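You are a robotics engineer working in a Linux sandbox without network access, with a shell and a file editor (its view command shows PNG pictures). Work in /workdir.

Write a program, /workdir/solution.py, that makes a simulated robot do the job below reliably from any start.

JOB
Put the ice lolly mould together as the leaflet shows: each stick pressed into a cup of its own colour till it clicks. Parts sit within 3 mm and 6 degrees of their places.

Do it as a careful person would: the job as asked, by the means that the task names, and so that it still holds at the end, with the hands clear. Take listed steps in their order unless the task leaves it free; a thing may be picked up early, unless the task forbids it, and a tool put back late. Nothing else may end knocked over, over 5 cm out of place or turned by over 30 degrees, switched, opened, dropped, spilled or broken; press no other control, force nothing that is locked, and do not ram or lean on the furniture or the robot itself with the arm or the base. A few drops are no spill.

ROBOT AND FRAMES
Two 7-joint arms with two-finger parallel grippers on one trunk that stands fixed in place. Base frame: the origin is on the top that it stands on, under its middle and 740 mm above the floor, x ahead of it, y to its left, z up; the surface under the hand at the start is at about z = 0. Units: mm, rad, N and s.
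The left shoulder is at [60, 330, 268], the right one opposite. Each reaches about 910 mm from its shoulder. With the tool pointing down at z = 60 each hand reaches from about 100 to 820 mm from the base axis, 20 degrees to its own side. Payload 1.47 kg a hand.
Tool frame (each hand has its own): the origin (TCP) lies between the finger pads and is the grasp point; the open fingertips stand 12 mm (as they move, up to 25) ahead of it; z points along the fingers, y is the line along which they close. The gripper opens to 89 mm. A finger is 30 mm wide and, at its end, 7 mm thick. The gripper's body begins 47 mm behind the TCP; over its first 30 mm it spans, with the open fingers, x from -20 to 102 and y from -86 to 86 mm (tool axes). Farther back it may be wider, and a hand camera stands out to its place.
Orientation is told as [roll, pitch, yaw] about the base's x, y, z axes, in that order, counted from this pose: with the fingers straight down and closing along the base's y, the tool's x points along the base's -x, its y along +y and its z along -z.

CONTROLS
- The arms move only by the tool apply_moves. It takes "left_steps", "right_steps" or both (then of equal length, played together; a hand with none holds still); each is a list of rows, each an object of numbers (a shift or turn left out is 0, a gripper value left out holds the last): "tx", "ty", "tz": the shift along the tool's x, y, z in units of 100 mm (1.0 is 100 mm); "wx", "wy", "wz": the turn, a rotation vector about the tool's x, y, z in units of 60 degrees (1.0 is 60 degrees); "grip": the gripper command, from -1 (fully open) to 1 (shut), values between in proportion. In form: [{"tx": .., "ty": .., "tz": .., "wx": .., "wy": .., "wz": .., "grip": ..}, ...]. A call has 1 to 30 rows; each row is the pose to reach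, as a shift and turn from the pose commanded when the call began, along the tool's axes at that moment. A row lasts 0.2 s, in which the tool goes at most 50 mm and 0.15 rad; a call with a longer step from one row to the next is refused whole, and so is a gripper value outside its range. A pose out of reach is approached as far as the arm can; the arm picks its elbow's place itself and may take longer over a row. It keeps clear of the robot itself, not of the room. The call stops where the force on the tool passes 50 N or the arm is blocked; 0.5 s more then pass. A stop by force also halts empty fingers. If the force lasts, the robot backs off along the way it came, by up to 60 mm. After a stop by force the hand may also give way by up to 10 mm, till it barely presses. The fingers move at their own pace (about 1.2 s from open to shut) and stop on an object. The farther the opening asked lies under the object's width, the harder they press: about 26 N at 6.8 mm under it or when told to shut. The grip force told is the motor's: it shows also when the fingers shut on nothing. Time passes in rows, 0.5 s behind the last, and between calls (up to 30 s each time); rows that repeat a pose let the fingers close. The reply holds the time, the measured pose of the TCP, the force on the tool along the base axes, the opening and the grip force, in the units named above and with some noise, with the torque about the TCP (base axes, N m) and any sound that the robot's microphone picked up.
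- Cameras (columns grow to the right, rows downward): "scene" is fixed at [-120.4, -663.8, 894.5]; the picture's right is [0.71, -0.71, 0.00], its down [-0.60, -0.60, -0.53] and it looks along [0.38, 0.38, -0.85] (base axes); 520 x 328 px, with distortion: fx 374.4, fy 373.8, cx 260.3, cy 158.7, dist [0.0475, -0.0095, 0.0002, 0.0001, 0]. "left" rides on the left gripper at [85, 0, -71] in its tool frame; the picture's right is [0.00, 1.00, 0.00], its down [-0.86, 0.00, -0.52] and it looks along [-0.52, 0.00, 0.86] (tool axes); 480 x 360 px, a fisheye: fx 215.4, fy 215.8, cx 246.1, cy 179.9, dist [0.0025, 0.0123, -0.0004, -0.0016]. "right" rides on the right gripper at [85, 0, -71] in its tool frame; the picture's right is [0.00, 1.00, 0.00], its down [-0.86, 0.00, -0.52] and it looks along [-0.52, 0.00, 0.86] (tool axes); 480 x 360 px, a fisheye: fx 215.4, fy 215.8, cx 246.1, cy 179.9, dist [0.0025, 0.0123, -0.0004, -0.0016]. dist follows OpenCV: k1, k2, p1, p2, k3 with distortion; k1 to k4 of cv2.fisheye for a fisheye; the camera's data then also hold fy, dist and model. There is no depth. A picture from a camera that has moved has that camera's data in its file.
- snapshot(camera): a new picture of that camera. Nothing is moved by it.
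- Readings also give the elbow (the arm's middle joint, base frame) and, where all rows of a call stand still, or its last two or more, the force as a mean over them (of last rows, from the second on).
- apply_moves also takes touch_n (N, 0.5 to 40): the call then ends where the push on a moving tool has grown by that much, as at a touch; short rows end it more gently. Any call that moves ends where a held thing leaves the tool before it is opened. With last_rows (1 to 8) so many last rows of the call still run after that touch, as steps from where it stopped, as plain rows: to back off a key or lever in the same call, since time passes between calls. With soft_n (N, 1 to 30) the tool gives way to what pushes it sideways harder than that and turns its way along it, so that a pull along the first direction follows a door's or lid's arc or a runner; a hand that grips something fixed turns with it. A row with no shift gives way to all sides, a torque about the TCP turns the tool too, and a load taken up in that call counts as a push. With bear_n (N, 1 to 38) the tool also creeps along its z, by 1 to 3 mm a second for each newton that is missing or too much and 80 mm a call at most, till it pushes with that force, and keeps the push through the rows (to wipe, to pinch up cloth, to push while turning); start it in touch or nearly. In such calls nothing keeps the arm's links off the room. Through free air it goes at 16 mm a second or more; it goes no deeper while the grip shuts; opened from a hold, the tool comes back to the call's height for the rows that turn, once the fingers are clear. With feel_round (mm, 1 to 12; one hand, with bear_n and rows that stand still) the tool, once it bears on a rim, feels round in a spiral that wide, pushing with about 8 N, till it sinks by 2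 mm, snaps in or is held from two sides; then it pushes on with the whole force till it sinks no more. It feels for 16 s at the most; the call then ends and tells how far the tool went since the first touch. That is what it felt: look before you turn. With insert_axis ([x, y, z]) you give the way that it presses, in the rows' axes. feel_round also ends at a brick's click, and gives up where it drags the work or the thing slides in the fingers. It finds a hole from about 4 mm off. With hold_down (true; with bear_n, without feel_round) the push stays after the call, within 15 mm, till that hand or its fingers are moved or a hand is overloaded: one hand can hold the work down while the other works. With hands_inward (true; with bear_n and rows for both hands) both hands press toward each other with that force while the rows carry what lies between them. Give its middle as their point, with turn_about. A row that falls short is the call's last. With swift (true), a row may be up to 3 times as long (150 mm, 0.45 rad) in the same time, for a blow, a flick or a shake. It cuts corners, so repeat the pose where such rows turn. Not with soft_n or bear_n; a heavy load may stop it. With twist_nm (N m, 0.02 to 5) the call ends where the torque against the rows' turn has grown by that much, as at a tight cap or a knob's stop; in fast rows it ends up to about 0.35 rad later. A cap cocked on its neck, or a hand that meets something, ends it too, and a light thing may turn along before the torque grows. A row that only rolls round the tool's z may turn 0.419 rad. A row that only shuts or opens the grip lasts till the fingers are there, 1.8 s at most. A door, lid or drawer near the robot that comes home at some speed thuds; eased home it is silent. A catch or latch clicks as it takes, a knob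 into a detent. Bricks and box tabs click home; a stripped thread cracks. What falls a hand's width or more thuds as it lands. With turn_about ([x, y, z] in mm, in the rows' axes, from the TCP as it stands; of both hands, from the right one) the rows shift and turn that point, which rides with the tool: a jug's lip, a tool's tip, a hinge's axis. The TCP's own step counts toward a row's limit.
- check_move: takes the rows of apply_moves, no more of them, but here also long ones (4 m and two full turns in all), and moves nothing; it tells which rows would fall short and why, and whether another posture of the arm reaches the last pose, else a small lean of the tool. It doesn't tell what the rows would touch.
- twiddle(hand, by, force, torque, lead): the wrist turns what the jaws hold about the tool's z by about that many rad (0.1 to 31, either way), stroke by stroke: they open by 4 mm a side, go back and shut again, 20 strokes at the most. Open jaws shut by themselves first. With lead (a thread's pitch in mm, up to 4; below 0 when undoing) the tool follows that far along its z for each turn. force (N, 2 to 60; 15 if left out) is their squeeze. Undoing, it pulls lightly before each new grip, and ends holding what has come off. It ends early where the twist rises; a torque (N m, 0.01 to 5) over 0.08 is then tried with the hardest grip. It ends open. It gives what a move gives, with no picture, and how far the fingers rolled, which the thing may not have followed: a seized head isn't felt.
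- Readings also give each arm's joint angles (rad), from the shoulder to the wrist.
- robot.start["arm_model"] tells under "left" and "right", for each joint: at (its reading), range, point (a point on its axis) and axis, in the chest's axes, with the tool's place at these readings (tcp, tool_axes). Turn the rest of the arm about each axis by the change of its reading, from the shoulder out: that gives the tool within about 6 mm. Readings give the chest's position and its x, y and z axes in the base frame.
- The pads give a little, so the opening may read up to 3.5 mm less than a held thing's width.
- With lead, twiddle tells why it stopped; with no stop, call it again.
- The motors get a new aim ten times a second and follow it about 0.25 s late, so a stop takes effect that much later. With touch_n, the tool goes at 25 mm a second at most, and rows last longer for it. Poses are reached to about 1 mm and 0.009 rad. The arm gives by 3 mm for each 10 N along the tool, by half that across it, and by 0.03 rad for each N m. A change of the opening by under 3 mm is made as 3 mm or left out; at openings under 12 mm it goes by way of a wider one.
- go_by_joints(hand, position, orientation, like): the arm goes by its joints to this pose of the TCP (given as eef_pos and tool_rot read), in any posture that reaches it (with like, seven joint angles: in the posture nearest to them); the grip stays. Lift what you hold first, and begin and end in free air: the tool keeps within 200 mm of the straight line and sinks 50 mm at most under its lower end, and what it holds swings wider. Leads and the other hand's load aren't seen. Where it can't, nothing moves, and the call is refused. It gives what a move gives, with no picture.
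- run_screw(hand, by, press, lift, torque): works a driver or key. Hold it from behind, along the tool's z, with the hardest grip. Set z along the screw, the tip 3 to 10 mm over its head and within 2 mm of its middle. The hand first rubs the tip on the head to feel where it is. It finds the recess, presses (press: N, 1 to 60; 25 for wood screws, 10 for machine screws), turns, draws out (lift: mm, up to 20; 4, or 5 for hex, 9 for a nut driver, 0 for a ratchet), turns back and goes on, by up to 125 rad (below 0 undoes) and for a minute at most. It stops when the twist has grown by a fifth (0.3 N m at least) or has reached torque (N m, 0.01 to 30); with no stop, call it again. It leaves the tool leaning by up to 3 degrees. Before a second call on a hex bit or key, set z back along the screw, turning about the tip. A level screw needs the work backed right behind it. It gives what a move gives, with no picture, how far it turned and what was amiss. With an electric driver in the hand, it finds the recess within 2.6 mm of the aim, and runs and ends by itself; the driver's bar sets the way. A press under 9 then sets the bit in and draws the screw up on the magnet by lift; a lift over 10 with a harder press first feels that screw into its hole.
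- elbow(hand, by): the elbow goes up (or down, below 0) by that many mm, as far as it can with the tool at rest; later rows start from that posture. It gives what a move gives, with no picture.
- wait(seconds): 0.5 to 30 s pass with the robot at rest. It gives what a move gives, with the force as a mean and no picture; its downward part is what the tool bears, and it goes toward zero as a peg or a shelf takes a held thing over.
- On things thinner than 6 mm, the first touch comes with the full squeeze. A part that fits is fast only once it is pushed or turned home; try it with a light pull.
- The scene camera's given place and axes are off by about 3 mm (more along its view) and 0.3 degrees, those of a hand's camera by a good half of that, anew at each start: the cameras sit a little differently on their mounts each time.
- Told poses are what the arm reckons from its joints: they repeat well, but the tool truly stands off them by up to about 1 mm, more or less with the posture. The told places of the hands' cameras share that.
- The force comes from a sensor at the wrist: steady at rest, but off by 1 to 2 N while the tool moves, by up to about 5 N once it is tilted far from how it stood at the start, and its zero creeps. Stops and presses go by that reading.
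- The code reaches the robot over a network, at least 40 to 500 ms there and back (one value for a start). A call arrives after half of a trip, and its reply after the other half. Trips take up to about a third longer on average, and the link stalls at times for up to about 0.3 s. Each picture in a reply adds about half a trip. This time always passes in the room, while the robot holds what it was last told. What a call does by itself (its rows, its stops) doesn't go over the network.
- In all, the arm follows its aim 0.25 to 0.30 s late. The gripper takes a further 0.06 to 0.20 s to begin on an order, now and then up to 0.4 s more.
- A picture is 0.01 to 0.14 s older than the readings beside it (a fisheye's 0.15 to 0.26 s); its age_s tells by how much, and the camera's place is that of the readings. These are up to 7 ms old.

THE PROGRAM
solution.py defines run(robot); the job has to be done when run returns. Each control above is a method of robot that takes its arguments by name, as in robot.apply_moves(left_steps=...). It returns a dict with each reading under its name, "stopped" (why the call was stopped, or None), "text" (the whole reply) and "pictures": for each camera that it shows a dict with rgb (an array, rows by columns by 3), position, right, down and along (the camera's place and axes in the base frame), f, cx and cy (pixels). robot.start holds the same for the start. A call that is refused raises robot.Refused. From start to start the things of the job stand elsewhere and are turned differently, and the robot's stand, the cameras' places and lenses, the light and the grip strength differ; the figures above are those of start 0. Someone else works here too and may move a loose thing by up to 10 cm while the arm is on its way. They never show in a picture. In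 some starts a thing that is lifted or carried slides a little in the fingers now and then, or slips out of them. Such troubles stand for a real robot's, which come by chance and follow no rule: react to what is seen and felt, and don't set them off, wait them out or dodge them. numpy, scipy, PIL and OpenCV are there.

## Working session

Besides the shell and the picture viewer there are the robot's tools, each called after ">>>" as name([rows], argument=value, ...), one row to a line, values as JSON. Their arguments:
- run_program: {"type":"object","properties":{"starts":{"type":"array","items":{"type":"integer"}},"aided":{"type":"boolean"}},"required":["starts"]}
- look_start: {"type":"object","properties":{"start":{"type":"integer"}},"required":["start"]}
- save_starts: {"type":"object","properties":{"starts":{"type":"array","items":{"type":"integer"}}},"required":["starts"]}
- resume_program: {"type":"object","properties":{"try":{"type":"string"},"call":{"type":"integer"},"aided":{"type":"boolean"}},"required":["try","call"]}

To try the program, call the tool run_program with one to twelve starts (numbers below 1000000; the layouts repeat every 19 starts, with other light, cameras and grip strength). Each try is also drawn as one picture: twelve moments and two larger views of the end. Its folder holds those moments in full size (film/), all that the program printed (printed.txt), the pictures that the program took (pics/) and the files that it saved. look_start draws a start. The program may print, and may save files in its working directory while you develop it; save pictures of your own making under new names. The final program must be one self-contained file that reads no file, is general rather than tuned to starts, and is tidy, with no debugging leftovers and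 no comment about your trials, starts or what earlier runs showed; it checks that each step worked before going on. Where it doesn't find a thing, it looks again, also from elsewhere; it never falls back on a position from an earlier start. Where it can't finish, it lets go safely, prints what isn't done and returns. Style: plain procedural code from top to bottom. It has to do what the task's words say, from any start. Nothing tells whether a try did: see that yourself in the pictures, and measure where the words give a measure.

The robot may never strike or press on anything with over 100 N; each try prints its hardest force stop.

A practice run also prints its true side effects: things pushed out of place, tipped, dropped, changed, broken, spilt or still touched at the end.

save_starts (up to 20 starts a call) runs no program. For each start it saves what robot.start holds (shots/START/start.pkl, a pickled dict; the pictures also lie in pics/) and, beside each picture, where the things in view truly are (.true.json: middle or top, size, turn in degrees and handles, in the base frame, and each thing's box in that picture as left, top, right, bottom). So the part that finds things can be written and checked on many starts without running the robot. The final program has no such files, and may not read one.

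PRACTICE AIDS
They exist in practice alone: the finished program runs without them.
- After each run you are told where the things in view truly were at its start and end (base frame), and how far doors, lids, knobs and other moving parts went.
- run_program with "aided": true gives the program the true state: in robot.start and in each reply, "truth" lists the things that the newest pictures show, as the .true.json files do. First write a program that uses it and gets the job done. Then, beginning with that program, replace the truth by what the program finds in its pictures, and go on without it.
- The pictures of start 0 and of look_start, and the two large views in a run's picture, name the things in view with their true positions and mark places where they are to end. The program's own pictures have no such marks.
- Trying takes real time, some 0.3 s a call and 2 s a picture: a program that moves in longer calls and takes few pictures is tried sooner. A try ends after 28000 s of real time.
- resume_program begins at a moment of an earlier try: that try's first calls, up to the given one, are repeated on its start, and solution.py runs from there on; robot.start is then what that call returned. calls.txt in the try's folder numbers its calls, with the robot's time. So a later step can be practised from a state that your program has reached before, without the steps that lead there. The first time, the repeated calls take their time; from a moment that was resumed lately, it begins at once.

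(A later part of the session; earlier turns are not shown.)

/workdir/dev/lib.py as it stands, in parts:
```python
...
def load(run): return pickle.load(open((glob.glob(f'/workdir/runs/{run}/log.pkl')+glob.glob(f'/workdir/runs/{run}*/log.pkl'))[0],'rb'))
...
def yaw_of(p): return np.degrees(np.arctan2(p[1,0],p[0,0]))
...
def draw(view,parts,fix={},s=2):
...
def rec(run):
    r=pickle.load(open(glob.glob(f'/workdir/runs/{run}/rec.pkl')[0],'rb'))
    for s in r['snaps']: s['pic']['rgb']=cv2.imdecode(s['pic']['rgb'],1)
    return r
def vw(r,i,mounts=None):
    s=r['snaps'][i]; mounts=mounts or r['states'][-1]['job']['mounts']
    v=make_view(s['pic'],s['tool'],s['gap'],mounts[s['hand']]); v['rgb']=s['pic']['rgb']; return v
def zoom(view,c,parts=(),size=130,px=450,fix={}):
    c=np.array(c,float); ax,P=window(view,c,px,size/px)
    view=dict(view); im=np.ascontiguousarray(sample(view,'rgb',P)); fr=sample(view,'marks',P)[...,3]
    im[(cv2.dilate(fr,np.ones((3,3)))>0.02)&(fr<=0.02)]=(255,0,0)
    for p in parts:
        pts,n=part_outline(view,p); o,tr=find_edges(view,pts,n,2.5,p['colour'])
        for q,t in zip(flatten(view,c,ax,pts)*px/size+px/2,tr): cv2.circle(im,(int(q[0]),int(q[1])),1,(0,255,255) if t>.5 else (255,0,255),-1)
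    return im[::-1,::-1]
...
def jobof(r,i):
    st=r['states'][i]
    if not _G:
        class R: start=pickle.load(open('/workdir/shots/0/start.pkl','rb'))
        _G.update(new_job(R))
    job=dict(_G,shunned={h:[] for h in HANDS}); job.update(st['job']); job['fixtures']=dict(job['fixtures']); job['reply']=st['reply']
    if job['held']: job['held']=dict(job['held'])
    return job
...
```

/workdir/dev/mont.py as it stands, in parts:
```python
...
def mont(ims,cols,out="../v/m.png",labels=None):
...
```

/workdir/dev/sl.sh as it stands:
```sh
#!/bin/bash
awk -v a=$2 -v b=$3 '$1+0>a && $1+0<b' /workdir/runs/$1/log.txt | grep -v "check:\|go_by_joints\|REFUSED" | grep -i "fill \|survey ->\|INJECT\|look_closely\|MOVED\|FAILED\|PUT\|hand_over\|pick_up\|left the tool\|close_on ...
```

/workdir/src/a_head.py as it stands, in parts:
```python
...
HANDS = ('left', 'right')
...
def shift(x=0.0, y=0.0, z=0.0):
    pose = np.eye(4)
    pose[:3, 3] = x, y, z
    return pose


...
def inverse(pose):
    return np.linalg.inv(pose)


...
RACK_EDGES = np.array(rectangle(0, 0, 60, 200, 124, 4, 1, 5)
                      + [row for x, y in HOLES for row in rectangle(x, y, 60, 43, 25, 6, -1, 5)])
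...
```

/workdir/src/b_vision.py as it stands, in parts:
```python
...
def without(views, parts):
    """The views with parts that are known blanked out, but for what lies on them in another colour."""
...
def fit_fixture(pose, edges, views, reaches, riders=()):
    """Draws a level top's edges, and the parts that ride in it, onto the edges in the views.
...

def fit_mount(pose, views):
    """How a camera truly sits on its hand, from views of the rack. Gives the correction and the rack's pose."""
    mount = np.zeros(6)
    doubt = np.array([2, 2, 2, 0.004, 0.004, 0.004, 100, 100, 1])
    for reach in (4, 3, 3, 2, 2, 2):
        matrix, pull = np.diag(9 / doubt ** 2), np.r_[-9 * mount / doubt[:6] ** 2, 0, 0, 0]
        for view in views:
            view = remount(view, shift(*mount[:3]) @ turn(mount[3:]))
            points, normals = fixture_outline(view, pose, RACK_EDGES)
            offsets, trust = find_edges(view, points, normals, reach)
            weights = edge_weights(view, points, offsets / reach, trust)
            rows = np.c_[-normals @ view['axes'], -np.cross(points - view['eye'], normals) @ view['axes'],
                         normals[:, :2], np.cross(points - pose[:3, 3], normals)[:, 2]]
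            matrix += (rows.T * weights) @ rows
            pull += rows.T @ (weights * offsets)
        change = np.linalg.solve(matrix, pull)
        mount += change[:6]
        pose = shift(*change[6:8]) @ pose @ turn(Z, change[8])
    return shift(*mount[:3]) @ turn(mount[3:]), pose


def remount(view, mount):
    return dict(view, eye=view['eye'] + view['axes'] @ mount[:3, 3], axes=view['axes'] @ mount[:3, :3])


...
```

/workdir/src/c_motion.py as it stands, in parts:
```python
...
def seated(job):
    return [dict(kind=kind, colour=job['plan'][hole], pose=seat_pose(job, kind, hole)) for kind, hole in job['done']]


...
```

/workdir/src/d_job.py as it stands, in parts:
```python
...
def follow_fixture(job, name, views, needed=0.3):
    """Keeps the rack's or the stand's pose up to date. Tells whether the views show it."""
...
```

```bash
cd /workdir/dev; cat mont.py; cat > t51.py <<'EOF'
from lib import *
r=rec('027_start115')
job=jobof(r,59)
p=job['loose'][0]
t=[t for t in r['snaps'][100]['truth'] if t['name']=='green lolly stick' and t['centre'][2]<40]
print(t)
ims=[]
for i in (96,97,99,100,101,102,103,104,105,107,108,109):
    v=vw(r,i); ims.append(np.ascontiguousarray(zoom(v,t[0]['centre'],[p],size=150,px=330))); cv2.putText(ims[-1],f"P{i} {v['eye'].round()}",(3,14),0,.45,(255,255,0),1)
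cv2.imwrite('v/m.png',np.vstack([np.hstack(ims[i:i+4]) for i in range(0,12,4)])[...,::-1])
EOF
python t51.py
```

```text
import sys,pickle,numpy as np,cv2
def mont(ims,cols,out="../v/m.png",labels=None):
    h=max(i.shape[0] for i in ims); w=max(i.shape[1] for i in ims)
    rows=(len(ims)+cols-1)//cols
    W=np.zeros((rows*h,cols*w,3),np.uint8)
    for k,i in enumerate(ims):
        i=np.ascontiguousarray(i)
        if labels is not None: cv2.putText(i,str(labels[k]),(3,14),cv2.FONT_HERSHEY_SIMPLEX,0.5,(255,0,0),1,cv2.LINE_AA)
        W[(k//cols)*h:(k//cols)*h+i.shape[0],(k%cols)*w:(k%cols)*w+i.shape[1]]=i
    cv2.imwrite(out,W[...,::-1])
[{'name': 'green lolly stick', 'centre': [308.0, -293.0, 17.0], 'size': [48.0, 30.0, 85.0], 'yaw': 170.0, 'tilt': 101, 'foot_top_z': [-6.0, 40.0]}]
```

View /workdir/dev/v/m.png

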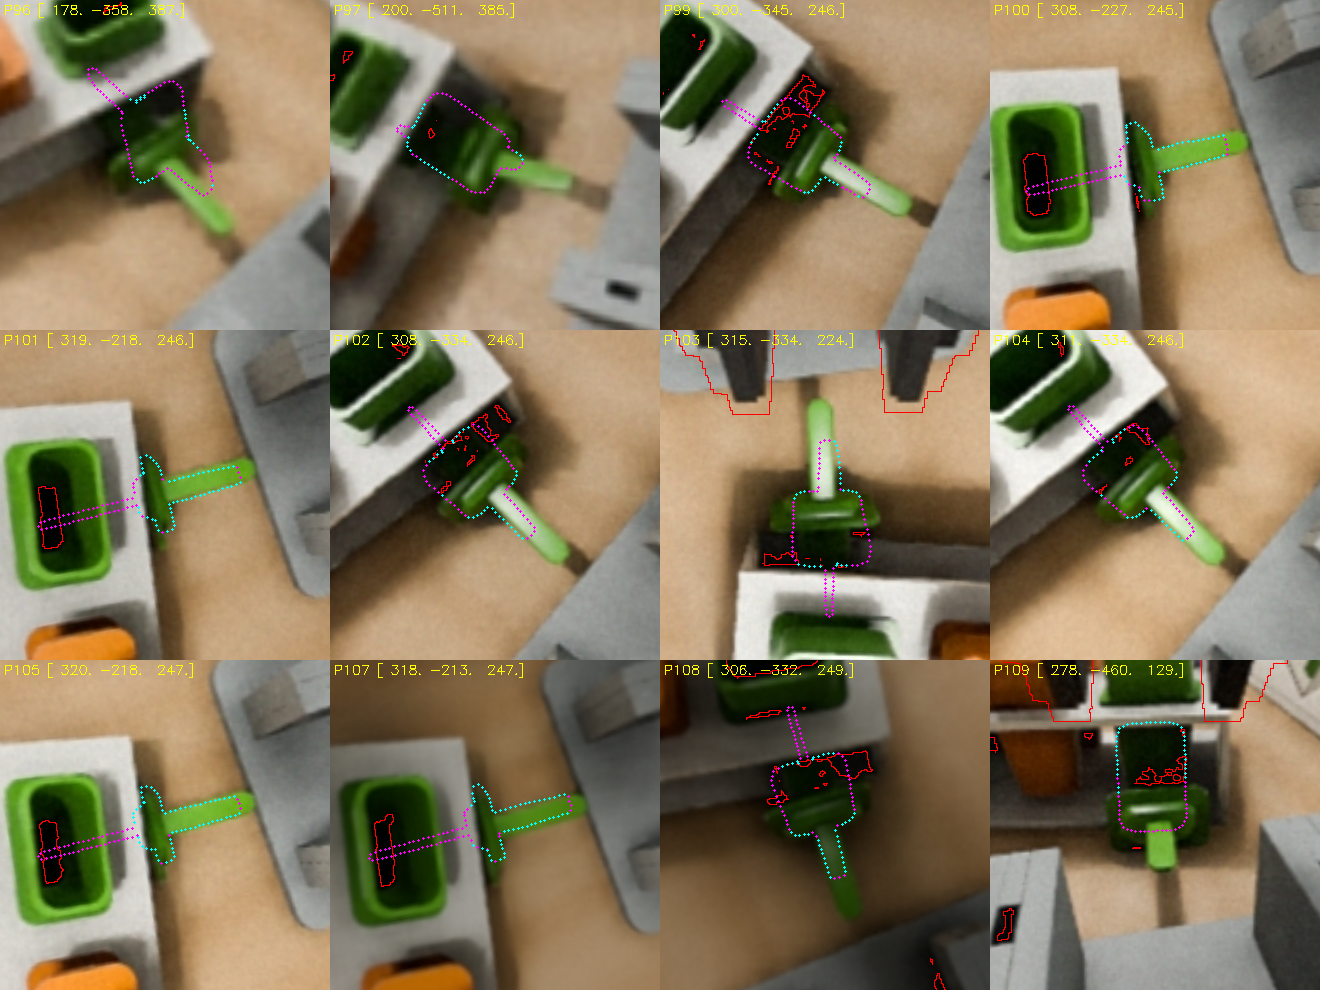

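```bash
cd /workdir; f(){ awk -v a=$2 -v b=$3 '$1+0>a && $1+0<b' runs/$1/log.txt | grep -v "$4" | sed 's/np.int64//g; s/\.0\b//g; s/mounts.*//; s/  */ /g' | cut -c1-230; echo; }; f 027_start112 770 880 "go_by_joints\|REFUSED"; f 027_start112 975 1002 "zzz" | cut -c1-200
```

```text
 777.7 c385 press_stick -> seated rack [297.4, -194.2] y-78.4 ERR[0.4, -0.2] -0.4
 777.7 c385 fill -> seated
 777.7 c385 fill stick 2 purple S52
 795.2 c392 look_closely -> right [120, -497, 30] views 2 P80 loose 4 pu-stick[119, -497, 26] t113 y48 sup0.91 sc788 ERR[-0.1, -0.2, 0.3] dt1 dy1 S53
 795.2 c392 pick_up right cost 9.3 w3 z[0.97, 0, -0.26] tip[9.7, 0, 18.4] spare 22 skew 0
 806.8 c398 close_on -> True gap 3.2 off [0.2, -0.1, 0]
 810.1 c401 see_held -> right pu-stick[119, -497, 117] t113 y49 sup0.91 sc50 ERR[-0.2, 0.3, 0.3] dt-0 dy1 w3 z[0.97, -0, -0.26] tip[10, 0.1, 18.7] gap 3.2 P82 S54
 810.1 c401 hand_over w8 z[0, 0, -1] tip[0, 0, 57] S55
 810.1 c402 check: right hand would fall short: row 3, 4, 5, 6, 7, 8, 9 (row 3: the arm would meet the robot's body; short by 5 mm and 0.017 rad; another posture of the arm reaches the last pose)
 810.1 c403 check: right hand would fall short: row 6, 7, 8, 9, 10 (row 6: the arm would meet the robot's body; short by 26 mm and 0.122 rad; another posture of the arm reaches the last pose)
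 824.9 c407 check: left hand would fall short: row 9 (row 9: joint 2, 7 at its end (1 is at the shoulder); short by 88 mm and 0 rad; another posture of the arm reaches the last pose)
 824.9 c408 check: left hand would fall short: row 11 (row 11: joint 2, 7 at its end (1 is at the shoulder); short by 88 mm and 0 rad; another posture of the arm reaches the last pose)
 836.2 c414 see_held -> right pu-stick[298, 59, 222] t37 y90 sup0.57 sc31 ERR[0.2, 0, -0.2] dt-0 dy-0 w3 z[0.96, -0, -0.27] tip[9.8, -0, 18.6] gap 3.2 P84 S56
 836.2 c415 check: left hand would fall short: row 2 (row 2: the arm would meet the robot's body; short by 8 mm and 0 rad; another posture of the arm reaches the last pose)
 840.1 c416 hand_over -> FAILED
 840.1 c416 hand_over w8 z[0, 0, -1] tip[0, 0, 57] S57
 855.8 c425 see_held -> right pu-stick[300, 59, 222] t37 y91 sup0.56 sc31 ERR[0, -0.1, -0.7] dt-1 dy-0 w3 z[0.96, -0, -0.27] tip[9.5, 0.1, 18.7] gap 3.2 P86 S58
 855.8 c426 check: left hand would fall short: row 2 (row 2: the arm would meet the robot's body; short by 21 mm and 0 rad; another posture of the arm reaches the last pose)
 858.9 c427 hand_over -> FAILED
 858.9 c427 hand_over w8 z[0, 0, -1] tip[0, 0, 57] S59
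 873.8 c436 see_held -> right pu-stick[300, 59, 222] t37 y90 sup0.58 sc32 ERR[0.2, -0, -1.1] dt-1 dy-0 w3 z[0.96, -0, -0.27] tip[9.3, 0.3, 18.9] gap 3.2 P88 S60
 873.8 c437 check: left hand would fall short: row 2 (row 2: the arm would meet the robot's body; short by 21 mm and 0 rad; another posture of the arm reaches the last pose)
 876.7 c438 hand_over -> FAILED
 876.7 c438 hand_over w8 z[0, 0, -1] tip[0, 0, 57] S61

 977.9 c502 see_held -> right pu-stick[300, 59, 221] t37 y90 sup0.62 sc33 ERR[0.3, -0.6, -1.1] dt-1 dy0 w3 z[0.96, -0, -0.29] tip[8.9, 0.2, 19] gap 3.2 P100 S72
 977.9 c503 check: left hand would fall short: row 2 (row 2: the arm would meet the robot's body; short by 12 mm and 0 rad; another posture of the arm reaches the last pose)
 981.8 c504 hand_over -> FAILED
 981.8 c504 put_down PUT DOWN
 984.8 c507 check: right hand would fall short: row 2, 3, 4, 5, 6, 7 (row 2: the arm would meet the other arm; short by 14 mm and 0.227 rad; no clear posture reaches the last pose from here; it does w
 984.8 c508 check: right hand would fall short: row 2, 3, 4, 5, 6, 7 (row 2: the arm would meet the other arm; short by 14 mm and 0.227 rad; no clear posture reaches the last pose from here; it does w
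 984.8 c509 check: right hand would fall short: row 2, 3, 4, 5, 6, 7, 8, 9, 10, 11, 12, 13, 14 (row 2: the arm would meet the other arm; short by 1 mm and 0.07 rad; no clear posture reaches the last p
 984.8 c510 check: right hand would fall short: row 2, 3, 4, 5, 6, 7, 8, 9, 10, 11, 12, 13, 14 (row 2: the arm would meet the other arm; short by 1 mm and 0.07 rad; no clear posture reaches the last p
 989.1 c512 REFUSED go_by_joints it found no way there; nothing moved
 991 c514 REFUSED go_by_joints it found no way there; nothing moved
 992.8 c516 REFUSED go_by_joints it found no way there; nothing moved
 992.8 c516 travel -> FAILED right [200, 40, 98] z[0, 0, -1]
 992.8 c517 check: right hand would fall short: row 2, 3, 4, 5, 6, 7, 8, 9, 10 (row 2: the arm would meet the other arm; short by 13 mm and 0.332 rad; no clear posture reaches the last pose from here;
 992.8 c518 check: right hand would fall short: row 2, 3, 4, 5, 6, 7, 8, 9, 10 (row 2: the arm would meet the other arm; short by 13 mm and 0.332 rad; no clear posture reaches the last pose from here;
 992.8 c519 check: right hand would fall short: row 2, 3, 4, 5, 6, 7, 8, 9, 10, 11 (row 2: the arm would meet the other arm; short by 12 mm and 0.349 rad; no clear posture reaches the last pose from h
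 992.8 c520 check: right hand would fall short: row 2, 3, 4, 5, 6, 7, 8, 9, 10, 11 (row 2: the arm would meet the other arm; short by 12 mm and 0.349 rad; no clear posture reaches the last pose from h
 996.1 c522 REFUSED go_by_joints it found no way there; nothing moved
 998 c524 REFUSED go_by_joints it found no way there; nothing moved
 999.8 c526 REFUSED go_by_joints it found no way there; nothing moved
 999.8 c526 travel -> FAILED right [200, 40, 98] z[0, 0, -1]
 999.8 c527 check: right hand would fall short: row 1, 2, 3, 4 (row 1: the arm would meet the other arm; short by 4 mm and 0.017 rad; no clear posture reaches the last pose from here; it does with the
 999.8 c528 check: right hand would fall short: row 1, 2, 3, 4 (row 1: the arm would meet the other arm; short by 4 mm and 0.017 rad; no clear posture reaches the last pose from here; it does with the
 999.8 c529 check: right hand would fall short: row 2, 3, 4, 5, 6, 7, 8, 9, 10, 11, 12, 13, 14, 15, 16, 17, 18 (row 2: the arm would meet the other arm; short by 4 mm and 0.175 rad; no clear posture r
 999.8 c530 check: right hand would fall short: row 2, 3, 4, 5, 6, 7, 8, 9, 10, 11, 12, 13, 14, 15, 16, 17, 18 (row 2: the arm would meet the other arm; short by 4 mm and 0.175 rad; no clear posture r
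```

```bash
cd /workdir; f(){ awk -v a=$2 -v b=$3 '$1+0>a && $1+0<b' runs/$1/log.txt | grep -v "$4" | sed 's/np.int64//g; s/\.0\b//g; s/mounts.*//; s/  */ /g' | cut -c1-200; echo; }; f 027_start115 95 176 "go_by_joints\|REFUSED\|check:"; f 027_start116 640 782 "go_by_joints\|REFUSED\|check:"
```

```text
 100.8 c61 look_closely -> left [311, -36, 45] views 2 P13 loose 12 gr-cup[311, -35, 42] t1 y89 sup0.62 sc793 ERR[-2, -3.2, -4.2] dt1 dy2 S2
 100.8 c61 pick_up left cost 0.5 w24 z[0, 0, -1] tip[0, 0, 58] spare 22 skew 0
 113.3 c67 close_on -> True gap 23.9 off [-0.6, -0.5, -0.7]
 116 c70 see_held -> left gr-cup[314, -34, 136] t6 y102 sup0.85 sc40 ERR[0.1, -2.6, 0.5] dt1 dy12 w24 z[0.01, 0.02, -1] tip[0.1, 0.2, 55.8] gap 23.9 P15 S3
 119.3 c73 see_held -> left gr-cup[214, -146, 116] t0 y162 sup0.84 sc41 ERR[2.6, -1.1, 0.7] dt-1 dy12 w24 z[0.01, 0.01, -1] tip[0.1, -0, 55.8] gap 23.9 P16 S4
 120.5 c75 stop: stopped in row 5 (left hand): the force on the tool changed by as much [([217.7, -140.6, 141], [0, 0, 1.1])]
 122.1 c75 off [-1.1, -0, 52.4] F [0, 0, 1.1]
 123.8 c78 stop: stopped in row 5 (left hand): the force on the tool changed by as much [([218.9, -139.6, 139.9], [0.1, 0, 0.8])]
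 125.4 c78 off [-0.3, -0, 51.3] F [0.1, 0, 0.8]
 127.3 c81 stop: stopped in row 5 (left hand): the force on the tool changed by as much [([218.7, -141.8, 140.8], [-0.3, 0, 1.2])]
 128.9 c81 off [0.2, -0.2, 52.2] F [-0.3, 0, 1.2]
 130.7 c84 stop: stopped in row 5 (left hand): the force on the tool changed by as much [([217.8, -140.5, 142.2], [-0.3, 0.4, 1.5])]
 132.3 c84 off [0.2, -0.3, 53.6] F [-0.3, 0.4, 1.5]
 134.2 c87 stop: stopped in row 5 (left hand): the force on the tool changed by as much [([220.3, -141.5, 140.5], [-0.2, -0.3, 0.5])]
 135.8 c87 off [0.3, -0.5, 51.9] F [-0.2, -0.3, 0.5]
 136.7 c88 lower_cup -> stuck rack [267.6, -190.5] y-18 ERR[1.6, 1.5] -0
 136.7 c88 seat_held -> STUCK
 144.4 c93 see_held -> left gr-cup[218, -141, 116] t0 y-18 sup0.85 sc42 ERR[-2.6, 0.8, 0.1] dt-1 dy12 w24 z[0.01, 0.01, -1] tip[0.2, -0.2, 56.2] gap 23.9 P17 S5
 145.5 c95 stop: stopped in row 5 (left hand): the force on the tool changed by as much [([213.4, -144.9, 141.1], [0.3, 0.1, 1])]
 147.1 c95 off [0.3, -0.3, 52] F [0.3, 0.1, 1]
 148.8 c98 stop: stopped in row 6 (left hand): the force on the tool changed by as much [([212.8, -145.8, 139.9], [-0.1, 0.2, 0.6])]
 150.6 c98 off [0, -0.1, 50.9] F [-0.1, 0.2, 0.6]
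 152.5 c101 stop: stopped in row 5 (left hand): the force on the tool changed by as much [([213.2, -144.3, 140.6], [-0.1, 0.2, 0.9])]
 154.2 c101 off [-0.3, -0.8, 51.5] F [-0.1, 0.2, 0.9]
 156 c104 stop: stopped in row 5 (left hand): the force on the tool changed by as much [([214, -144.9, 141.9], [0.1, -0.2, 1])]
 157.6 c104 off [-0.3, 0.1, 52.8] F [0.1, -0.2, 1]
 159.5 c107 stop: stopped in row 5 (left hand): the force on the tool changed by as much [([211.7, -144.6, 138.9], [0, -0.5, 0.5])]
 161.3 c107 off [-0.2, -0.4, 49.8] F [0, -0.5, 0.5]
 162.3 c108 lower_cup -> stuck rack [262.4, -193.7] y-18 ERR[-3.6, -0.7] 0
 162.3 c108 seat_held -> STUCK
 162.3 c108 put_down PUT DOWN
 166.3 c111 stop: stopped in row 14 (left hand): the force on the tool changed by as muc [([241.2, 239.6, 81.3], [0.3, 0.2, 0.7])]
 174.8 c114 fill -> PUT DOWN
 174.8 c114 survey 1

 641.9 c352 close_on -> True gap 8.1 off [-0.4, 0.1, 0.4]
 644.9 c355 see_held -> right pu-stick[340, -442, 144] t3 y1 sup0.89 sc34 ERR[-0.7, -0.2, -0.2] dt0 dy-0 w8 z[0, 0, -1] tip[0.1, -0.2, 57.3] gap 8.1 P67 S44
 648.1 c358 see_held -> right pu-stick[237, -225, 137] t0 y9 sup0.78 sc19 ERR[-0.2, -0.2, -1.6] dt0 dy0 w8 z[0, 0, -1] tip[0.3, -0.2, 57.8] gap 8.1 P68 S45
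 652.3 c360 off [0.2, -0.2, 28.4] F [0.6, 0, 2.1]
 652.3 c361 sound: None snap [([237.6, -224.1, 114.5], [-2.4, -2, 12.2])]
 661.2 c365 press_stick -> seated rack [293.1, -183.1] y-171.1 ERR[0.1, -0.1] -0.1
 661.2 c365 fill -> seated
 661.2 c365 fill stick 3 purple S46
 675.7 c371 look_closely -> right [242, -455, 54] views 2 P70 loose 3 pu-stick[242, -456, 54] t1 y90 sup0.94 sc1290 ERR[-0.3, -0.5, -0.6] dt1 dy0 S47
 675.7 c371 pick_up right cost 1.6 w8 z[0, 0, -1] tip[0, 0, 57] spare 22 skew 0
 688.3 c377 close_on -> True gap 8.1 off [-0.3, 0.5, 0.5]
 691.3 c380 see_held -> right pu-stick[241, -456, 143] t1 y90 sup0.79 sc36 ERR[0.3, -0.7, -1.6] dt1 dy-0 w8 z[0, 0, -1] tip[0.1, -0.1, 57.1] gap 8.1 P72 S48
 695.7 c383 see_held -> right pu-stick[349, -142, 136] t0 y9 sup0.70 sc18 ERR[-1, 0.4, -2.5] dt0 dy0 w8 z[0, -0, -1] tip[0.2, -0.1, 58] gap 8.1 P73 S49
 700 c385 off [0.5, -0.3, 28.1] F [0.4, 0.6, 1.3]
 700 c386 sound: None snap [([348.5, -141.2, 113.5], [-1, -0.8, 7.7])]
 708.6 c390 press_stick -> seated rack [291.7, -183.8] y-170.8 ERR[-1.3, -0.8] 0.2
 708.6 c390 fill -> seated
 708.6 c390 fill stick 4 orange S50
 732.9 c396 look_closely -> right [282, -542, 25] views 2 P75 loose 2 or-stick[281, -542, 26] t112 y153 sup0.79 sc1017 ERR[0.2, 0.1, 0.1] dt1 dy-0 S51
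 732.9 c396 pick_up right cost 21.7 w9 z[-0, -1, 0] tip[6, 5, 48.5] spare 22 skew 17
 753.4 c402 close_on -> True gap 6.4 off [1.8, 1.8, -1.9]
 756.3 c405 see_held -> right or-stick[285, -543, 115] t109 y172 sup0.66 sc57 ERR[0.6, 1.1, 1] dt5 dy2 w9 z[0, -1, -0.03] tip[6, 7.7, 49.7] gap 3.6 P77 S52
 756.3 c405 put_down PUT DOWN
 772.5 c411 stop: stopped in row 15 (right hand): the force on the tool changed by as mu [([200.4, 0.3, 55.4], [0.1, 0.1, 1.5])]
 781.5 c414 fill -> PUT DOWN
 781.5 c414 survey 1
```

```bash
cd /workdir/dev; f(){ awk -v a=$2 -v b=$3 '$1+0>a && $1+0<b' ../runs/$1/log.txt | grep -v "$4" | sed 's/np.int64//g; s/\.0\b//g; s/mounts.*//; s/  */ /g' | cut -c1-200; echo; }; f 027_start112 1800 1890 "go_by_joints\|REFUSED\|check:"; f 027_start111 285 335 "go_by_joints\|REFUSED\|check:";  f 027_start111 1095 1190 "go_by_joints\|REFUSED\|check:"; grep -c "LOST rack" ../runs/0{15,19,24}_*/log.txt | grep -v ":0"
```

```text
1811.4 c1018 look_closely -> right [202, -577, 17] views 2 P164 loose 1 gr-stick[202, -577, 17] t111 y-164 sup0.88 sc1273 ERR[0.3, -0.1, -1.4] dt0 dy1 S106
1811.4 c1018 pick_up right cost 8.7 w11 z[0, -0.87, 0.5] tip[0, -7.8, 25.5] spare 22 skew 0
1824.9 c1024 close_on -> True gap 10.8 off [0.2, -0.5, -0.2]
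1828.1 c1027 see_held -> right gr-stick[203, -577, 108] t112 y-164 sup0.82 sc7 ERR[-0.3, -0.2, -0.3] dt3 dy1 w11 z[0, -0.87, 0.5] tip[0, -7.8, 25.5] gap 11.1 P166 S107
1828.1 c1027 hand_over w8 z[0, 0, -1] tip[0, 0, 57] S108
1843.2 c1034 see_held -> right gr-stick[300, 59, 227] t59 y179 sup0.84 sc34 ERR[-0.3, -0.3, -0.1] dt2 dy-1 w11 z[0.01, -0.88, 0.48] tip[0, -7.7, 25.7] gap 11.1 P168 S109
1850.5 c1038 close_on -> True gap 8.1 off [-0.1, -0.2, -0.2]
1853.9 c1042 see_held -> left gr-stick[299, 60, 226] t58 y179 sup0.71 sc40 ERR[-0.7, 0.7, -0.6] dt0 dy-1 w8 z[0, 0, -1] tip[-0.4, 0.5, 56.7] gap 8.1 P170 S110
1864.7 c1047 follow_fixture -> LOST rack
1873.8 c1053 seat_held -> MOVED
1879.9 c1056 follow_fixture -> LOST rack
1888.2 c1062 seat_held -> MOVED

 299.5 c168 see_held -> right pu-cup[240, -76, 217] t29 y-146 sup0.69 sc43 ERR[2, 0.9, -0.3] dt3 dy1 w41 z[0, -1, 0.06] tip[1.3, -5, 23.8] gap 40.8 P33 S17
 305 c172 close_on -> True gap 24.8 off [0.1, 0.2, -0.4]
 307.9 c176 see_held -> left pu-cup[240, -76, 217] t28 y-146 sup0.61 sc46 ERR[1.8, 2.1, 0.2] dt1 dy0 w24 z[0.01, 0.01, -1] tip[-0.5, 0.3, 57.8] gap 24.4 P35 S18
 314.7 c181 follow_fixture -> LOST rack
 321.5 c187 seat_held -> MOVED
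 327 c190 follow_fixture -> LOST rack
 333.5 c196 seat_held -> MOVED

1105.9 c646 see_held -> right gr-stick[298, 61, 230] t67 y-180 sup0.74 sc27 ERR[-0.2, 1.6, 0.9] dt2 dy-1 w11 z[-0.01, -0.71, 0.7] tip[-1, -5.9, 26.1] gap 11.2 P132 S68
1111.4 c650 close_on -> True gap 8 off [-0.1, 0.4, 0.1]
1114.3 c654 see_held -> left gr-stick[298, 62, 232] t65 y-179 sup0.64 sc30 ERR[0.4, 2.9, 2.6] dt-2 dy1 w8 z[0.01, 0.03, -1] tip[0.5, -0.8, 55.1] gap 8 P134 S69
1121.7 c659 follow_fixture -> LOST rack
1128.2 c665 seat_held -> MOVED
1133.8 c668 follow_fixture -> LOST rack
1140.2 c674 seat_held -> MOVED
1145.8 c677 see_held -> left gr-stick[321, -267, 138] t0 y167 sup0.57 sc10 ERR[2, -1.1, 19.6] dt-2 dy1 w8 z[0.01, 0.03, -1] tip[0.5, -0.8, 55.1] gap 8 P141 S70
1149.6 c679 off [0.2, 0.4, 27.4] F [0.3, 0.9, 0.1]
1149.6 c680 stop: stopped in row 8 (left hand): the force on the tool changed by as much [([321.8, -267.3, 134.3], [0.5, 1.1, -0.2])]
1156.4 c683 off [6.3, -5.2, 11.3] F [0.8, 2.9, 18.5]
1158.2 c685 stop: stopped in row 6 (left hand): the force on the tool changed by as much [([316.9, -264.5, 123.5], [0, 0.7, -0.3])]
1161.9 c687 sound: None snap [([319.9, -269.1, 111.8], [-2.9, 6.5, 29.7])]
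1169.9 c691 press_stick -> seated rack [266.7, -220.3] y-14.1 ERR[-0.3, 2.7] -1.1
1169.9 c691 fill -> seated
1169.9 c691 fill stick 4 orange S71
1183.3 c696 TRUTH MOVED lolly rack [267, -223, 30] 167 -> [261, -221, 30] 166
1187.8 c699 look_closely -> right [311, -551, 23] views 2 P143 loose 1 or-stick[311, -549, 22] t116 y162 sup0.55 sc560 ERR[1.5, 0.2, -1.7] dt1 dy1 S72
1187.8 c699 pick_up right cost 11.2 w11 z[0, -0.87, 0.5] tip[0, -7.8, 25.5] spare 22 skew 0
```

```bash
cd /workdir/dev; cat > t52.py <<'EOF'
from lib import *
ims=[]
for run,S,Ps in (('027_start112',110,(171,174)),('027_start111',18,(36,39)),('027_start111',69,(135,141))):
    r=rec(run); job=jobof(r,S+1)
    for P in Ps:
        v=vw(r,P); sn=r['snaps'][P]
        j0=jobof(r,S); 
        t=[t for t in sn['truth'] if t['name']=='lolly rack'][0]
        old=j0['fixtures']['rack']
        riders=[dict(part,pose=inverse(old)@part['pose']) for part in seated(j0)]
        part=dict(j0['held']['part'],pose=sn['tool']@inverse(j0['held']['grasp']['pose']))
        vv=without([v],[part])
        pose,sup=fit_fixture(old,RACK_EDGES,vv,(4,3,2,2),riders)
        print(run,P,sn['hand'],t['centre'],t['yaw'],old[:2,3].round(1),round(yaw_of(old),1),pose[:2,3].round(1),round(yaw_of(pose),1),round(sup,2),v['eye'].round())
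        im=draw(v,[part],dict(rack=pose),s=2)[60:660,160:820]
        ims.append(cv2.resize(im,None,fx=.8,fy=.8,interpolation=cv2.INTER_AREA))
mont(ims,3,'v/m.png')
EOF
python t52.py
```

```text
027_start112 171 left [298.0, -194.0, 30.0] 102.0 [ 297.2 -194.1] -78.7 [ 297.  -194.5] -78.5 0.25 [ 295. -346.  251.]
027_start112 174 left [298.0, -194.0, 30.0] 102.0 [ 297.2 -194.1] -78.7 [ 297.4 -194.3] -78.4 0.24 [ 295. -345.  250.]
027_start111 36 left [270.0, -224.0, 30.0] 166.0 [ 270.5 -224.5] -13.9 [ 269.8 -221.9] -13.6 0.77 [ 422. -229.  236.]
027_start111 39 left [270.0, -224.0, 30.0] 166.0 [ 270.5 -224.5] -13.9 [ 269.9 -221.7] -13.6 0.78 [ 422. -226.  237.]
027_start111 135 left [267.0, -223.0, 30.0] 167.0 [ 268.8 -223.4] -13.0 [ 268.4 -222.1] -13.9 0.36 [ 404. -285.  249.]
027_start111 141 left [267.0, -223.0, 30.0] 167.0 [ 268.8 -223.4] -13.0 [ 268.3 -222.1] -13.1 0.35 [ 403. -284.  249.]
```

View /workdir/dev/v/m.png

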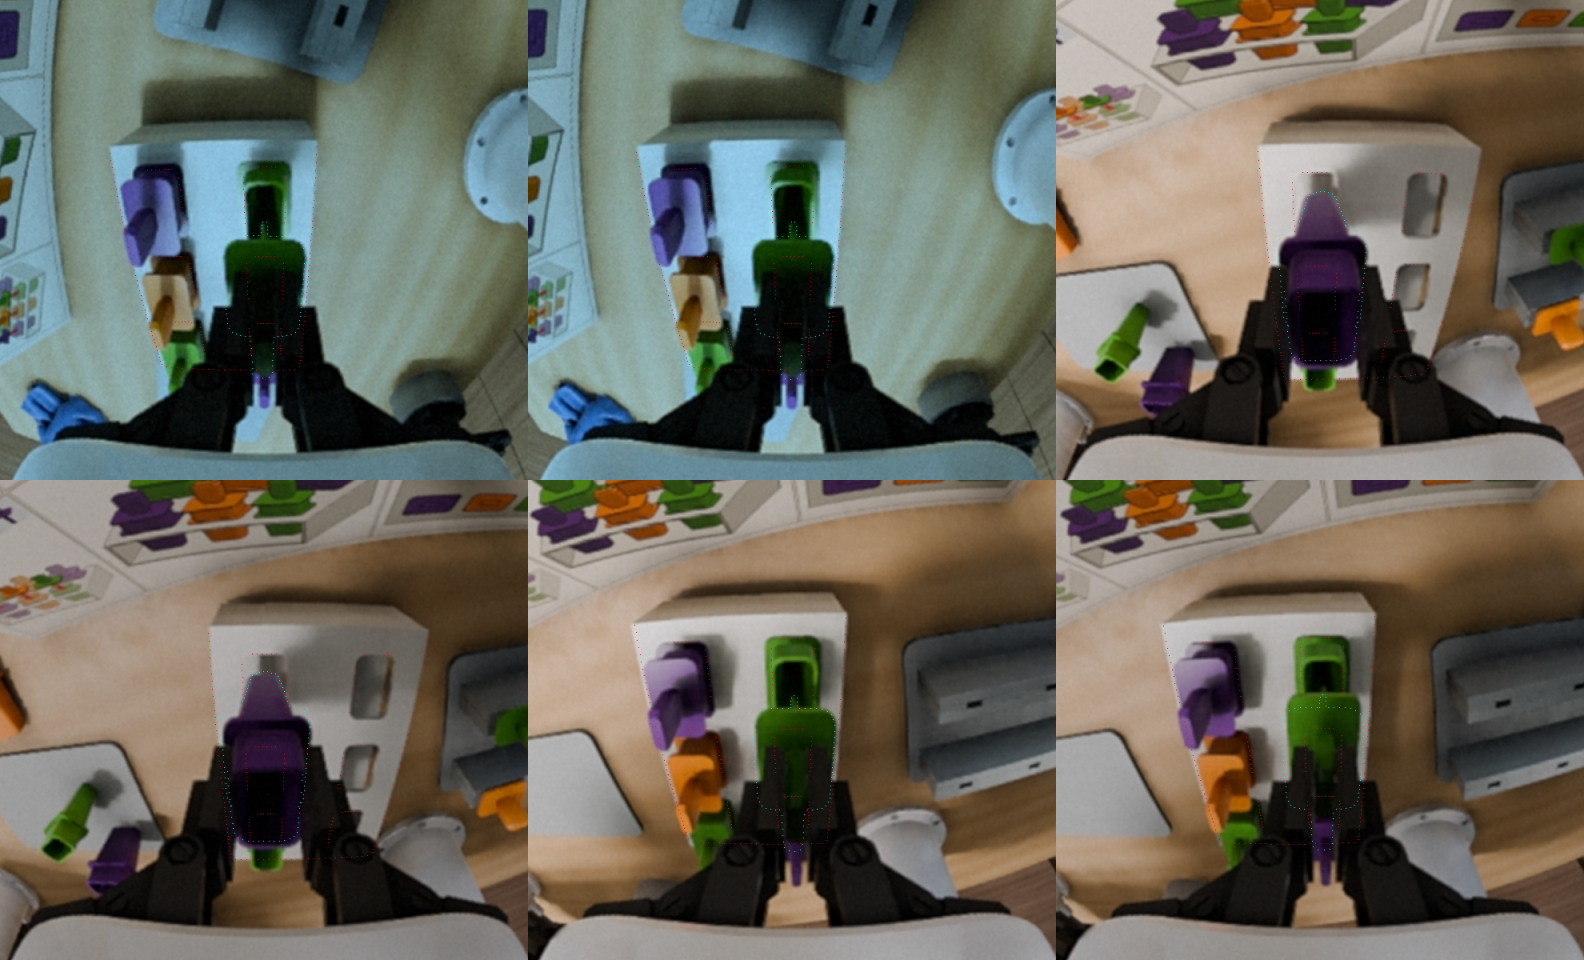

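```bash
cd /workdir/dev; grep -H "survey ->" ../runs/027_*/log.txt | sed 's/.*start//; s/log.txt//; s/survey -> rack/ /; s/stand.*mounts/ /; s/  */ /g' | cut -c1-170; cat > t53.py <<'EOF'
from lib import *
import re
rows=[]
for d in sorted(glob.glob('/workdir/runs/0[12][4579]_start*')):
    try: L=open(d+'/log.txt').read().split('\n')
    except: continue
    if not glob.glob(d+'/rec.pkl'): continue
    r=pickle.load(open(d+'/rec.pkl','rb'))
    for l in L:
        m=re.search(r'see_held -> (\w+) \w\w-(\w+)\[.*sup([\d.]+).*ERR(\[.*?\]) dt(\S+) dy(\S+) w([\d.]+) z.* gap ([\d.]+) P(\d+) S(\d+)',l)
        if not m: continue
        S=int(m[10])
        nxt=[s for s in r['states'][S+1:S+2] if s['job']['held'] and s['job']['held']['hand']==m[1]]
        if not nxt: continue
        g=nxt[0]['job']['held']['grasp']['pose']; off=np.degrees(np.arccos(np.abs(g[:3,1]).max()))
        rows.append((d.split('/')[-1],m[2],float(m[7]),float(m[8]),float(m[3]),eval(m[4]),float(m[5]),float(m[6]),round(off,1),S))
print(len(rows))
for x in rows:
    if x[8]>4 and x[2]!=9: print(x)
print('w9:',sorted(x[8] for x in rows if x[2]==9))
EOF
python t53.py | cut -c1-200
```

```text
111/: 78.8 c55 [269.2, -225.8] y-13.7 ERR[0.2, 0.2] -0.7 [[0.0, 0.0, 0.0], [-0.7, -0.5, 0.1]]
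111/: 452.1 c285 [270.1, -222.2] y-13.6 ERR[0.1, 1.8] 0.4 [[-0.1, 4.0, -4.3], [-0.7, -0.5, 0.1]]
111/:1059.2 c623 [268.8, -223.4] y-13.0 ERR[1.8, -0.4] -0.0 [[-0.1, 4.0, -4.3], [-0.7, -0.5, 0.1]]
112/: 92.3 c55 [297.0, -195.7] y-78.3 ERR[-1.0, 0.3] -0.3 [[0.4, 0.6, -3.4], [-1.1, -0.7, -0.2]]
112/: 268.4 c137 [297.5, -195.0] y-78.1 ERR[-0.5, -0.0] -0.1 [[0.4, 0.6, -3.4], [-1.1, -0.7, -0.2]]
112/:1187.0 c724 [297.4, -194.1] y-78.5 ERR[0.4, -0.1] -0.5 [[0.4, 0.6, -3.4], [-1.1, -0.7, -0.2]]
112/:1406.9 c811 [297.3, -193.9] y-78.4 ERR[0.3, 0.1] -0.4 [[0.4, 0.6, -3.4], [-1.1, -0.7, -0.2]]
112/:2019.8 c1143 [297.6, -194.6] y-78.6 ERR[-0.4, -0.6] -0.6 [[0.4, 0.6, -3.4], [-1.1, -0.7, -0.2]]
113/: 77.4 c55 [328.8, -197.3] y-92.9 ERR[-0.2, -0.3] 0.1 [[-2.0, 2.5, 1.3], [-0.8, 2.2, 1.2]]
114/: 87.2 c54 [268.6, -145.3] y-84.5 ERR[0.6, -0.3] -0.5 [[0.3, 1.1, -1.4], [0.3, -0.8, 1.5]]
115/: 75.3 c55 [262.9, -195.7] y-17.9 ERR[-3.1, -3.7] 0.1 [[0.0, 0.0, 0.0], [0.0, 0.0, 0.0]]
115/: 245.8 c167 [265.9, -195.0] y-18.1 ERR[-1.1, -1.0] -0.1 [[1.7, 1.1, 0.6], [-0.7, 0.6, 5.0]]
115/: 859.1 c523 [269.0, -191.8] y-18.0 ERR[-0.0, -0.8] -0.0 [[1.7, 1.1, 0.6], [-0.7, 0.6, 5.0]]
116/: 84.6 c55 [292.8, -184.2] y-171.1 ERR[0.8, -0.2] -0.1 [[-0.3, 3.2, 2.7], [1.5, -1.2, 2.0]]
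116/: 834.2 c442 [293.6, -183.8] y-170.8 ERR[0.6, -0.8] 0.2 [[-0.3, 3.2, 2.7], [1.5, -1.2, 2.0]]
117/: 97.5 c54 [252.9, -202.8] y-176.8 ERR[-0.1, 0.2] 0.2 [[-0.2, 1.2, 0.7], [-0.9, 1.3, 3.6]]
117/:1000.7 c498 [251.8, -202.0] y-177.5 ERR[-0.2, -0.0] -0.5 [[-0.2, 1.2, 0.7], [-0.9, 1.3, 3.6]]
118/: 84.6 c54 [296.2, -195.0] y-138.2 ERR[1.2, -1.0] -0.2 [[-0.6, 2.5, 2.7], [1.1, 1.4, -0.2]]
128/: 79.8 c56 [247.6, -213.8] y-138.8 ERR[0.6, -0.8] 0.2 [[-0.7, -0.1, 4.2], [-0.3, 1.0, -1.6]]
130/: 79.0 c55 [269.5, -226.1] y-13.7 ERR[0.5, -0.1] 0.3 [[-0.2, 0.5, 3.7], [-1.3, 1.3, -0.7]]
628
('015_start10', 'stick', 48.0, 43.9, 0.84, [-3.0, -0.6, -2.2], -0.0, -2.0, np.float64(31.2), 50)
('015_start30', 'stick', 48.0, 47.3, 0.87, [-1.4, 0.3, -0.7], 0.0, 0.0, np.float64(26.8), 49)
('019_start72', 'stick', 48.0, 47.2, 0.91, [0.4, 1.3, -0.4], 0.0, 1.0, np.float64(21.3), 38)
('024_start86', 'stick', 48.0, 44.0, 0.9, [-0.9, -0.5, -1.5], 0.0, -1.0, np.float64(29.4), 56)
('027_start115', 'cup', 24.0, 23.9, 0.85, [0.1, -2.6, 0.5], 1.0, 12.0, np.float64(12.3), 3)
('027_start115', 'cup', 24.0, 23.9, 0.84, [2.6, -1.1, 0.7], -1.0, 12.0, np.float64(12.2), 4)
w9: [np.float64(0.2), np.float64(0.2), np.float64(0.3), np.float64(0.3), np.float64(0.5), np.float64(0.5), np.float64(0.7), np.float64(0.9), np.float64(0.9), np.float64(1.3), np.float64(2.2), np.float
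```

```bash
cd /workdir/dev; nproc; cat > t54.py <<'EOF'
from lib import *
import multiprocessing as mp, inspect
I={h:np.eye(4) for h in HANDS}
def one(d):
    r=rec(d); out=[]
    V=[vw(r,i,I) for i in range(12)]
    hands=[r['snaps'][i]['hand'][0] for i in range(12)]
    if ''.join(hands)!='lllrrrrrrlll': return [(d,'skip',''.join(hands))]
    job=dict(fixtures={}); follow_fixture(job,'rack',V[:6]); rack=job['fixtures']['rack']
    t=[t for t in r['snaps'][7]['truth'] if t['name']=='lolly rack'][0]
    for h,views in (('r',V[6:9]),('l',V[9:12])):
        before=[fit_fixture(rack,RACK_EDGES,[v],(5,3,2))[1] for v in views]
        mount,new=fit_mount(rack,views)
        after=[fit_fixture(new,RACK_EDGES,[remount(v,mount)],(2,))[1] for v in views]
        m2,new2=fit_mount(new,[remount(v,mount) for v in views])
        out.append((d[-11:],h,np.round(before,2).tolist(),np.round(after,2).tolist(),mount[:3,3].round(1).tolist(),m2[:3,3].round(1).tolist(),(rack[:2,3]-t['centre'][:2]).round(1).tolist(),(new[:2,3]-t['centre'][:2]).round(1).tolist()))
        rack=new
    return out
if __name__=='__main__':
    cv2.setNumThreads(1)
    ds=[d.split('/')[-2] for p in ('015','019','024','027') for d in sorted(glob.glob(f'/workdir/runs/{p}_*/rec.pkl'))]
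    with mp.Pool(4) as p:
        res=[x for o in p.map(one,ds) for x in o]
    pickle.dump(res,open('v/t54.pkl','wb'))
    ok=[x for x in res if x[1]!='skip']
    print([x for x in res if x[1]=='skip'])
    for x in sorted(ok,key=lambda x:min(x[2]))[:16]: print(*x)
    print('after min',np.sort([min(x[3]) for x in ok]))
    print('second round',np.sort([np.abs(x[5]).max() for x in ok])[-12:])
EOF
OMP_NUM_THREADS=1 OPENBLAS_NUM_THREADS=1 python t54.py
```

```text
2
[]
27_start111 l [0.25, 0.38, 0.34] [0.78, 0.84, 0.8] [0.4, 3.8, -4.5] [0.0, 0.3, -0.5] [0.2, 0.2] [0.8, 2.5]
27_start115 r [0.26, 0.45, 0.42] [0.28, 0.58, 0.64] [-0.3, -1.1, 3.2] [-0.3, 1.4, 1.9] [-3.1, -3.7] [-1.9, -0.5]
015_start10 l [0.33, 0.36, 0.4] [0.75, 0.83, 0.81] [-1.3, -0.2, 5.4] [0.0, -0.2, 0.5] [-0.4, -0.3] [-0.2, 0.1]
015_start4 l [0.42, 0.34, 0.45] [0.84, 0.84, 0.86] [-0.9, 1.1, -4.4] [-0.1, 0.2, -0.4] [0.8, -0.5] [1.4, -1.2]
015_start1 l [0.46, 0.46, 0.35] [0.87, 0.76, 0.8] [0.3, 0.3, 4.7] [0.1, -0.1, 0.4] [0.1, 0.4] [-0.2, -0.5]
019_start72 r [0.35, 0.82, 0.76] [0.87, 0.89, 0.86] [-0.2, 3.3, 0.5] [-0.1, 0.1, -0.0] [-3.2, -1.1] [0.5, 0.8]
015_start8 r [0.41, 0.41, 0.38] [0.88, 0.86, 0.79] [1.1, 0.4, 5.1] [-0.0, -0.0, 0.3] [-1.6, 0.8] [0.3, 0.4]
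27_start128 l [0.61, 0.41, 0.41] [0.83, 0.77, 0.83] [-0.7, -0.1, 4.2] [-0.1, 0.1, 0.6] [0.3, -0.6] [0.6, -0.8]
015_start18 r [0.51, 0.44, 0.53] [0.86, 0.85, 0.8] [-1.5, -0.8, 3.7] [-0.1, -0.1, 0.2] [-0.4, -0.6] [0.5, -0.3]
015_start13 r [0.49, 0.5, 0.51] [0.89, 0.91, 0.78] [0.1, 1.3, 5.0] [-0.0, 0.1, 0.3] [-2.1, 0.2] [0.2, 0.1]
27_start112 l [0.49, 0.63, 0.57] [0.85, 0.9, 0.92] [0.4, 0.6, -3.4] [0.0, 0.1, -0.2] [-0.4, 0.1] [-1.0, 0.3]
27_start130 l [0.52, 0.62, 0.5] [0.89, 0.86, 0.8] [-0.2, 0.5, 3.7] [-0.1, -0.0, 0.2] [0.8, -0.3] [0.5, -0.1]
019_start57 l [0.54, 0.52, 0.54] [0.9, 0.89, 0.91] [-0.2, 2.5, -2.5] [0.0, 0.0, -0.2] [-0.0, 0.1] [0.4, -0.3]
024_start86 r [0.59, 0.62, 0.53] [0.89, 0.86, 0.81] [-0.1, 1.4, -2.2] [-0.0, 0.1, -0.1] [-1.9, 0.6] [0.5, 0.4]
024_start89 r [0.55, 0.54, 0.53] [0.89, 0.91, 0.85] [0.7, 0.2, -3.7] [0.0, 0.1, -0.2] [-1.1, -1.5] [0.0, -0.0]
019_start63 l [0.69, 0.56, 0.55] [0.88, 0.87, 0.86] [-0.9, 0.0, 3.4] [0.1, -0.1, 0.2] [0.1, 0.3] [1.0, 0.3]
after min [0.28 0.39 0.53 0.62 0.67 0.7  0.71 0.72 0.74 0.74 0.75 0.75 0.76 0.77
 0.78 0.78 0.79 0.79 0.79 0.8  0.8  0.8  0.8  0.8  0.8  0.8  0.8  0.81
 0.81 0.81 0.81 0.81 0.82 0.82 0.82 0.82 0.82 0.82 0.83 0.83 0.83 0.84
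 0.84 0.84 0.84 0.84 0.84 0.84 0.85 0.85 0.85 0.85 0.85 0.85 0.85 0.86
 0.86 0.86 0.86 0.86 0.86 0.86 0.86 0.86 0.87 0.87 0.87 0.87 0.88 0.88
 0.88 0.88 0.88 0.89 0.89 0.89]
second round [0.2 0.2 0.3 0.3 0.3 0.3 0.4 0.4 0.5 0.5 0.6 1.9]
```

```bash
cd /workdir/dev; cat > t55.py <<'EOF'
from lib import *
import multiprocessing as mp
src=open('/workdir/src/b_vision.py').read()
i=src.index('def fit_mount'); j=src.index('def remount')
variants={'old':'(4, 3, 3, 2, 2, 2)','a':'(6, 5, 4, 4, 3, 3, 2, 2, 2)','b':'(8, 7, 6, 5, 4, 4, 3, 3, 3, 2, 2, 2)','c':'(7, 7, 7, 5, 5, 5, 3, 3, 3, 2, 2, 2)'}
F={}
for k,v in variants.items():
    ns=dict(globals()); exec(src[i:j].replace('(4, 3, 3, 2, 2, 2)',v),ns); F[k]=ns['fit_mount']
I={h:np.eye(4) for h in HANDS}
def one(d):
    r=rec(d); out=[]
    V=[vw(r,i,I) for i in range(12)]
    job=dict(fixtures={}); follow_fixture(job,'rack',V[:6]); rack0=job['fixtures']['rack']
    t=[t for t in r['snaps'][7]['truth'] if t['name']=='lolly rack'][0]
    for k,f in F.items():
      for off in ((0,0),(3,-3)):
        rack=shift(*off)@rack0
        for h,views in (('r',V[6:9]),('l',V[9:12])):
            mount,rack=f(rack,views)
            after=[fit_fixture(rack,RACK_EDGES,[remount(v,mount)],(2,))[1] for v in views]
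            out.append((k,off,d[-11:],h,min(after),np.linalg.norm(rack[:2,3]-t['centre'][:2]),mount[:3,3].round(1).tolist()))
    return out
if __name__=='__main__':
    cv2.setNumThreads(1)
    ds=[d.split('/')[-2] for p in ('015','019','024','027') for d in sorted(glob.glob(f'/workdir/runs/{p}_*/rec.pkl'))]
    with mp.Pool(2) as p: res=[x for o in p.map(one,ds) for x in o]
    for k in F:
      for off in ((0,0),(3,-3)):
        R=[x for x in res if x[:2]==(k,off)]
        print(k,off,'support',np.sort([x[4] for x in R])[:6].round(2),np.mean([x[4] for x in R]).round(3),'err',np.sort([x[5] for x in R])[-5:].round(1),np.mean([x[5] for x in R]).round(2))
    print([x for x in res if x[0]=='c' and x[4]<0.65])
EOF
OMP_NUM_THREADS=1 OPENBLAS_NUM_THREADS=1 python t55.py
```

```text
old (0, 0) support [0.28 0.39 0.53 0.62 0.67 0.7 ] 0.803 err [1.9 1.9 2.  2.2 2.6] 0.74
old (3, -3) support [0.05 0.11 0.14 0.18 0.2  0.25] 0.757 err [2.6 3.7 5.7 6.9 8.7] 1.06
a (0, 0) support [0.39 0.51 0.66 0.68 0.69 0.71] 0.811 err [1.9 1.9 2.  2.2 2.6] 0.73
a (3, -3) support [0.29 0.38 0.51 0.66 0.68 0.69] 0.804 err [1.9 1.9 2.  2.2 2.6] 0.73
b (0, 0) support [0.38 0.5  0.67 0.68 0.69 0.71] 0.811 err [1.9 1.9 2.  2.2 2.6] 0.73
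b (3, -3) support [0.39 0.5  0.67 0.68 0.7  0.71] 0.811 err [1.9 1.9 2.  2.2 2.6] 0.73
c (0, 0) support [0.39 0.51 0.67 0.68 0.7  0.71] 0.811 err [1.9 1.9 2.  2.2 2.6] 0.73
c (3, -3) support [0.39 0.51 0.67 0.68 0.7  0.71] 0.811 err [1.9 1.9 2.  2.2 2.6] 0.73
[('c', (0, 0), '024_start84', 'l', np.float64(0.38535410274981086), np.float64(2.0221187853032045), [-2.1, -0.2, -2.6]), ('c', (3, -3), '024_start84', 'l', np.float64(0.3853679095180284), np.float64(2.0258149343926024), [-2.1, -0.2, -2.6]), ('c', (0, 0), '27_start118', 'l', np.float64(0.5063361854192441), np.float64(1.5957783109315014), [-0.6, 2.5, 2.7]), ('c', (3, -3), '27_start118', 'l', np.float64(0.5050745400671025), np.float64(1.59440893090687), [-0.6, 2.5, 2.7])]
```

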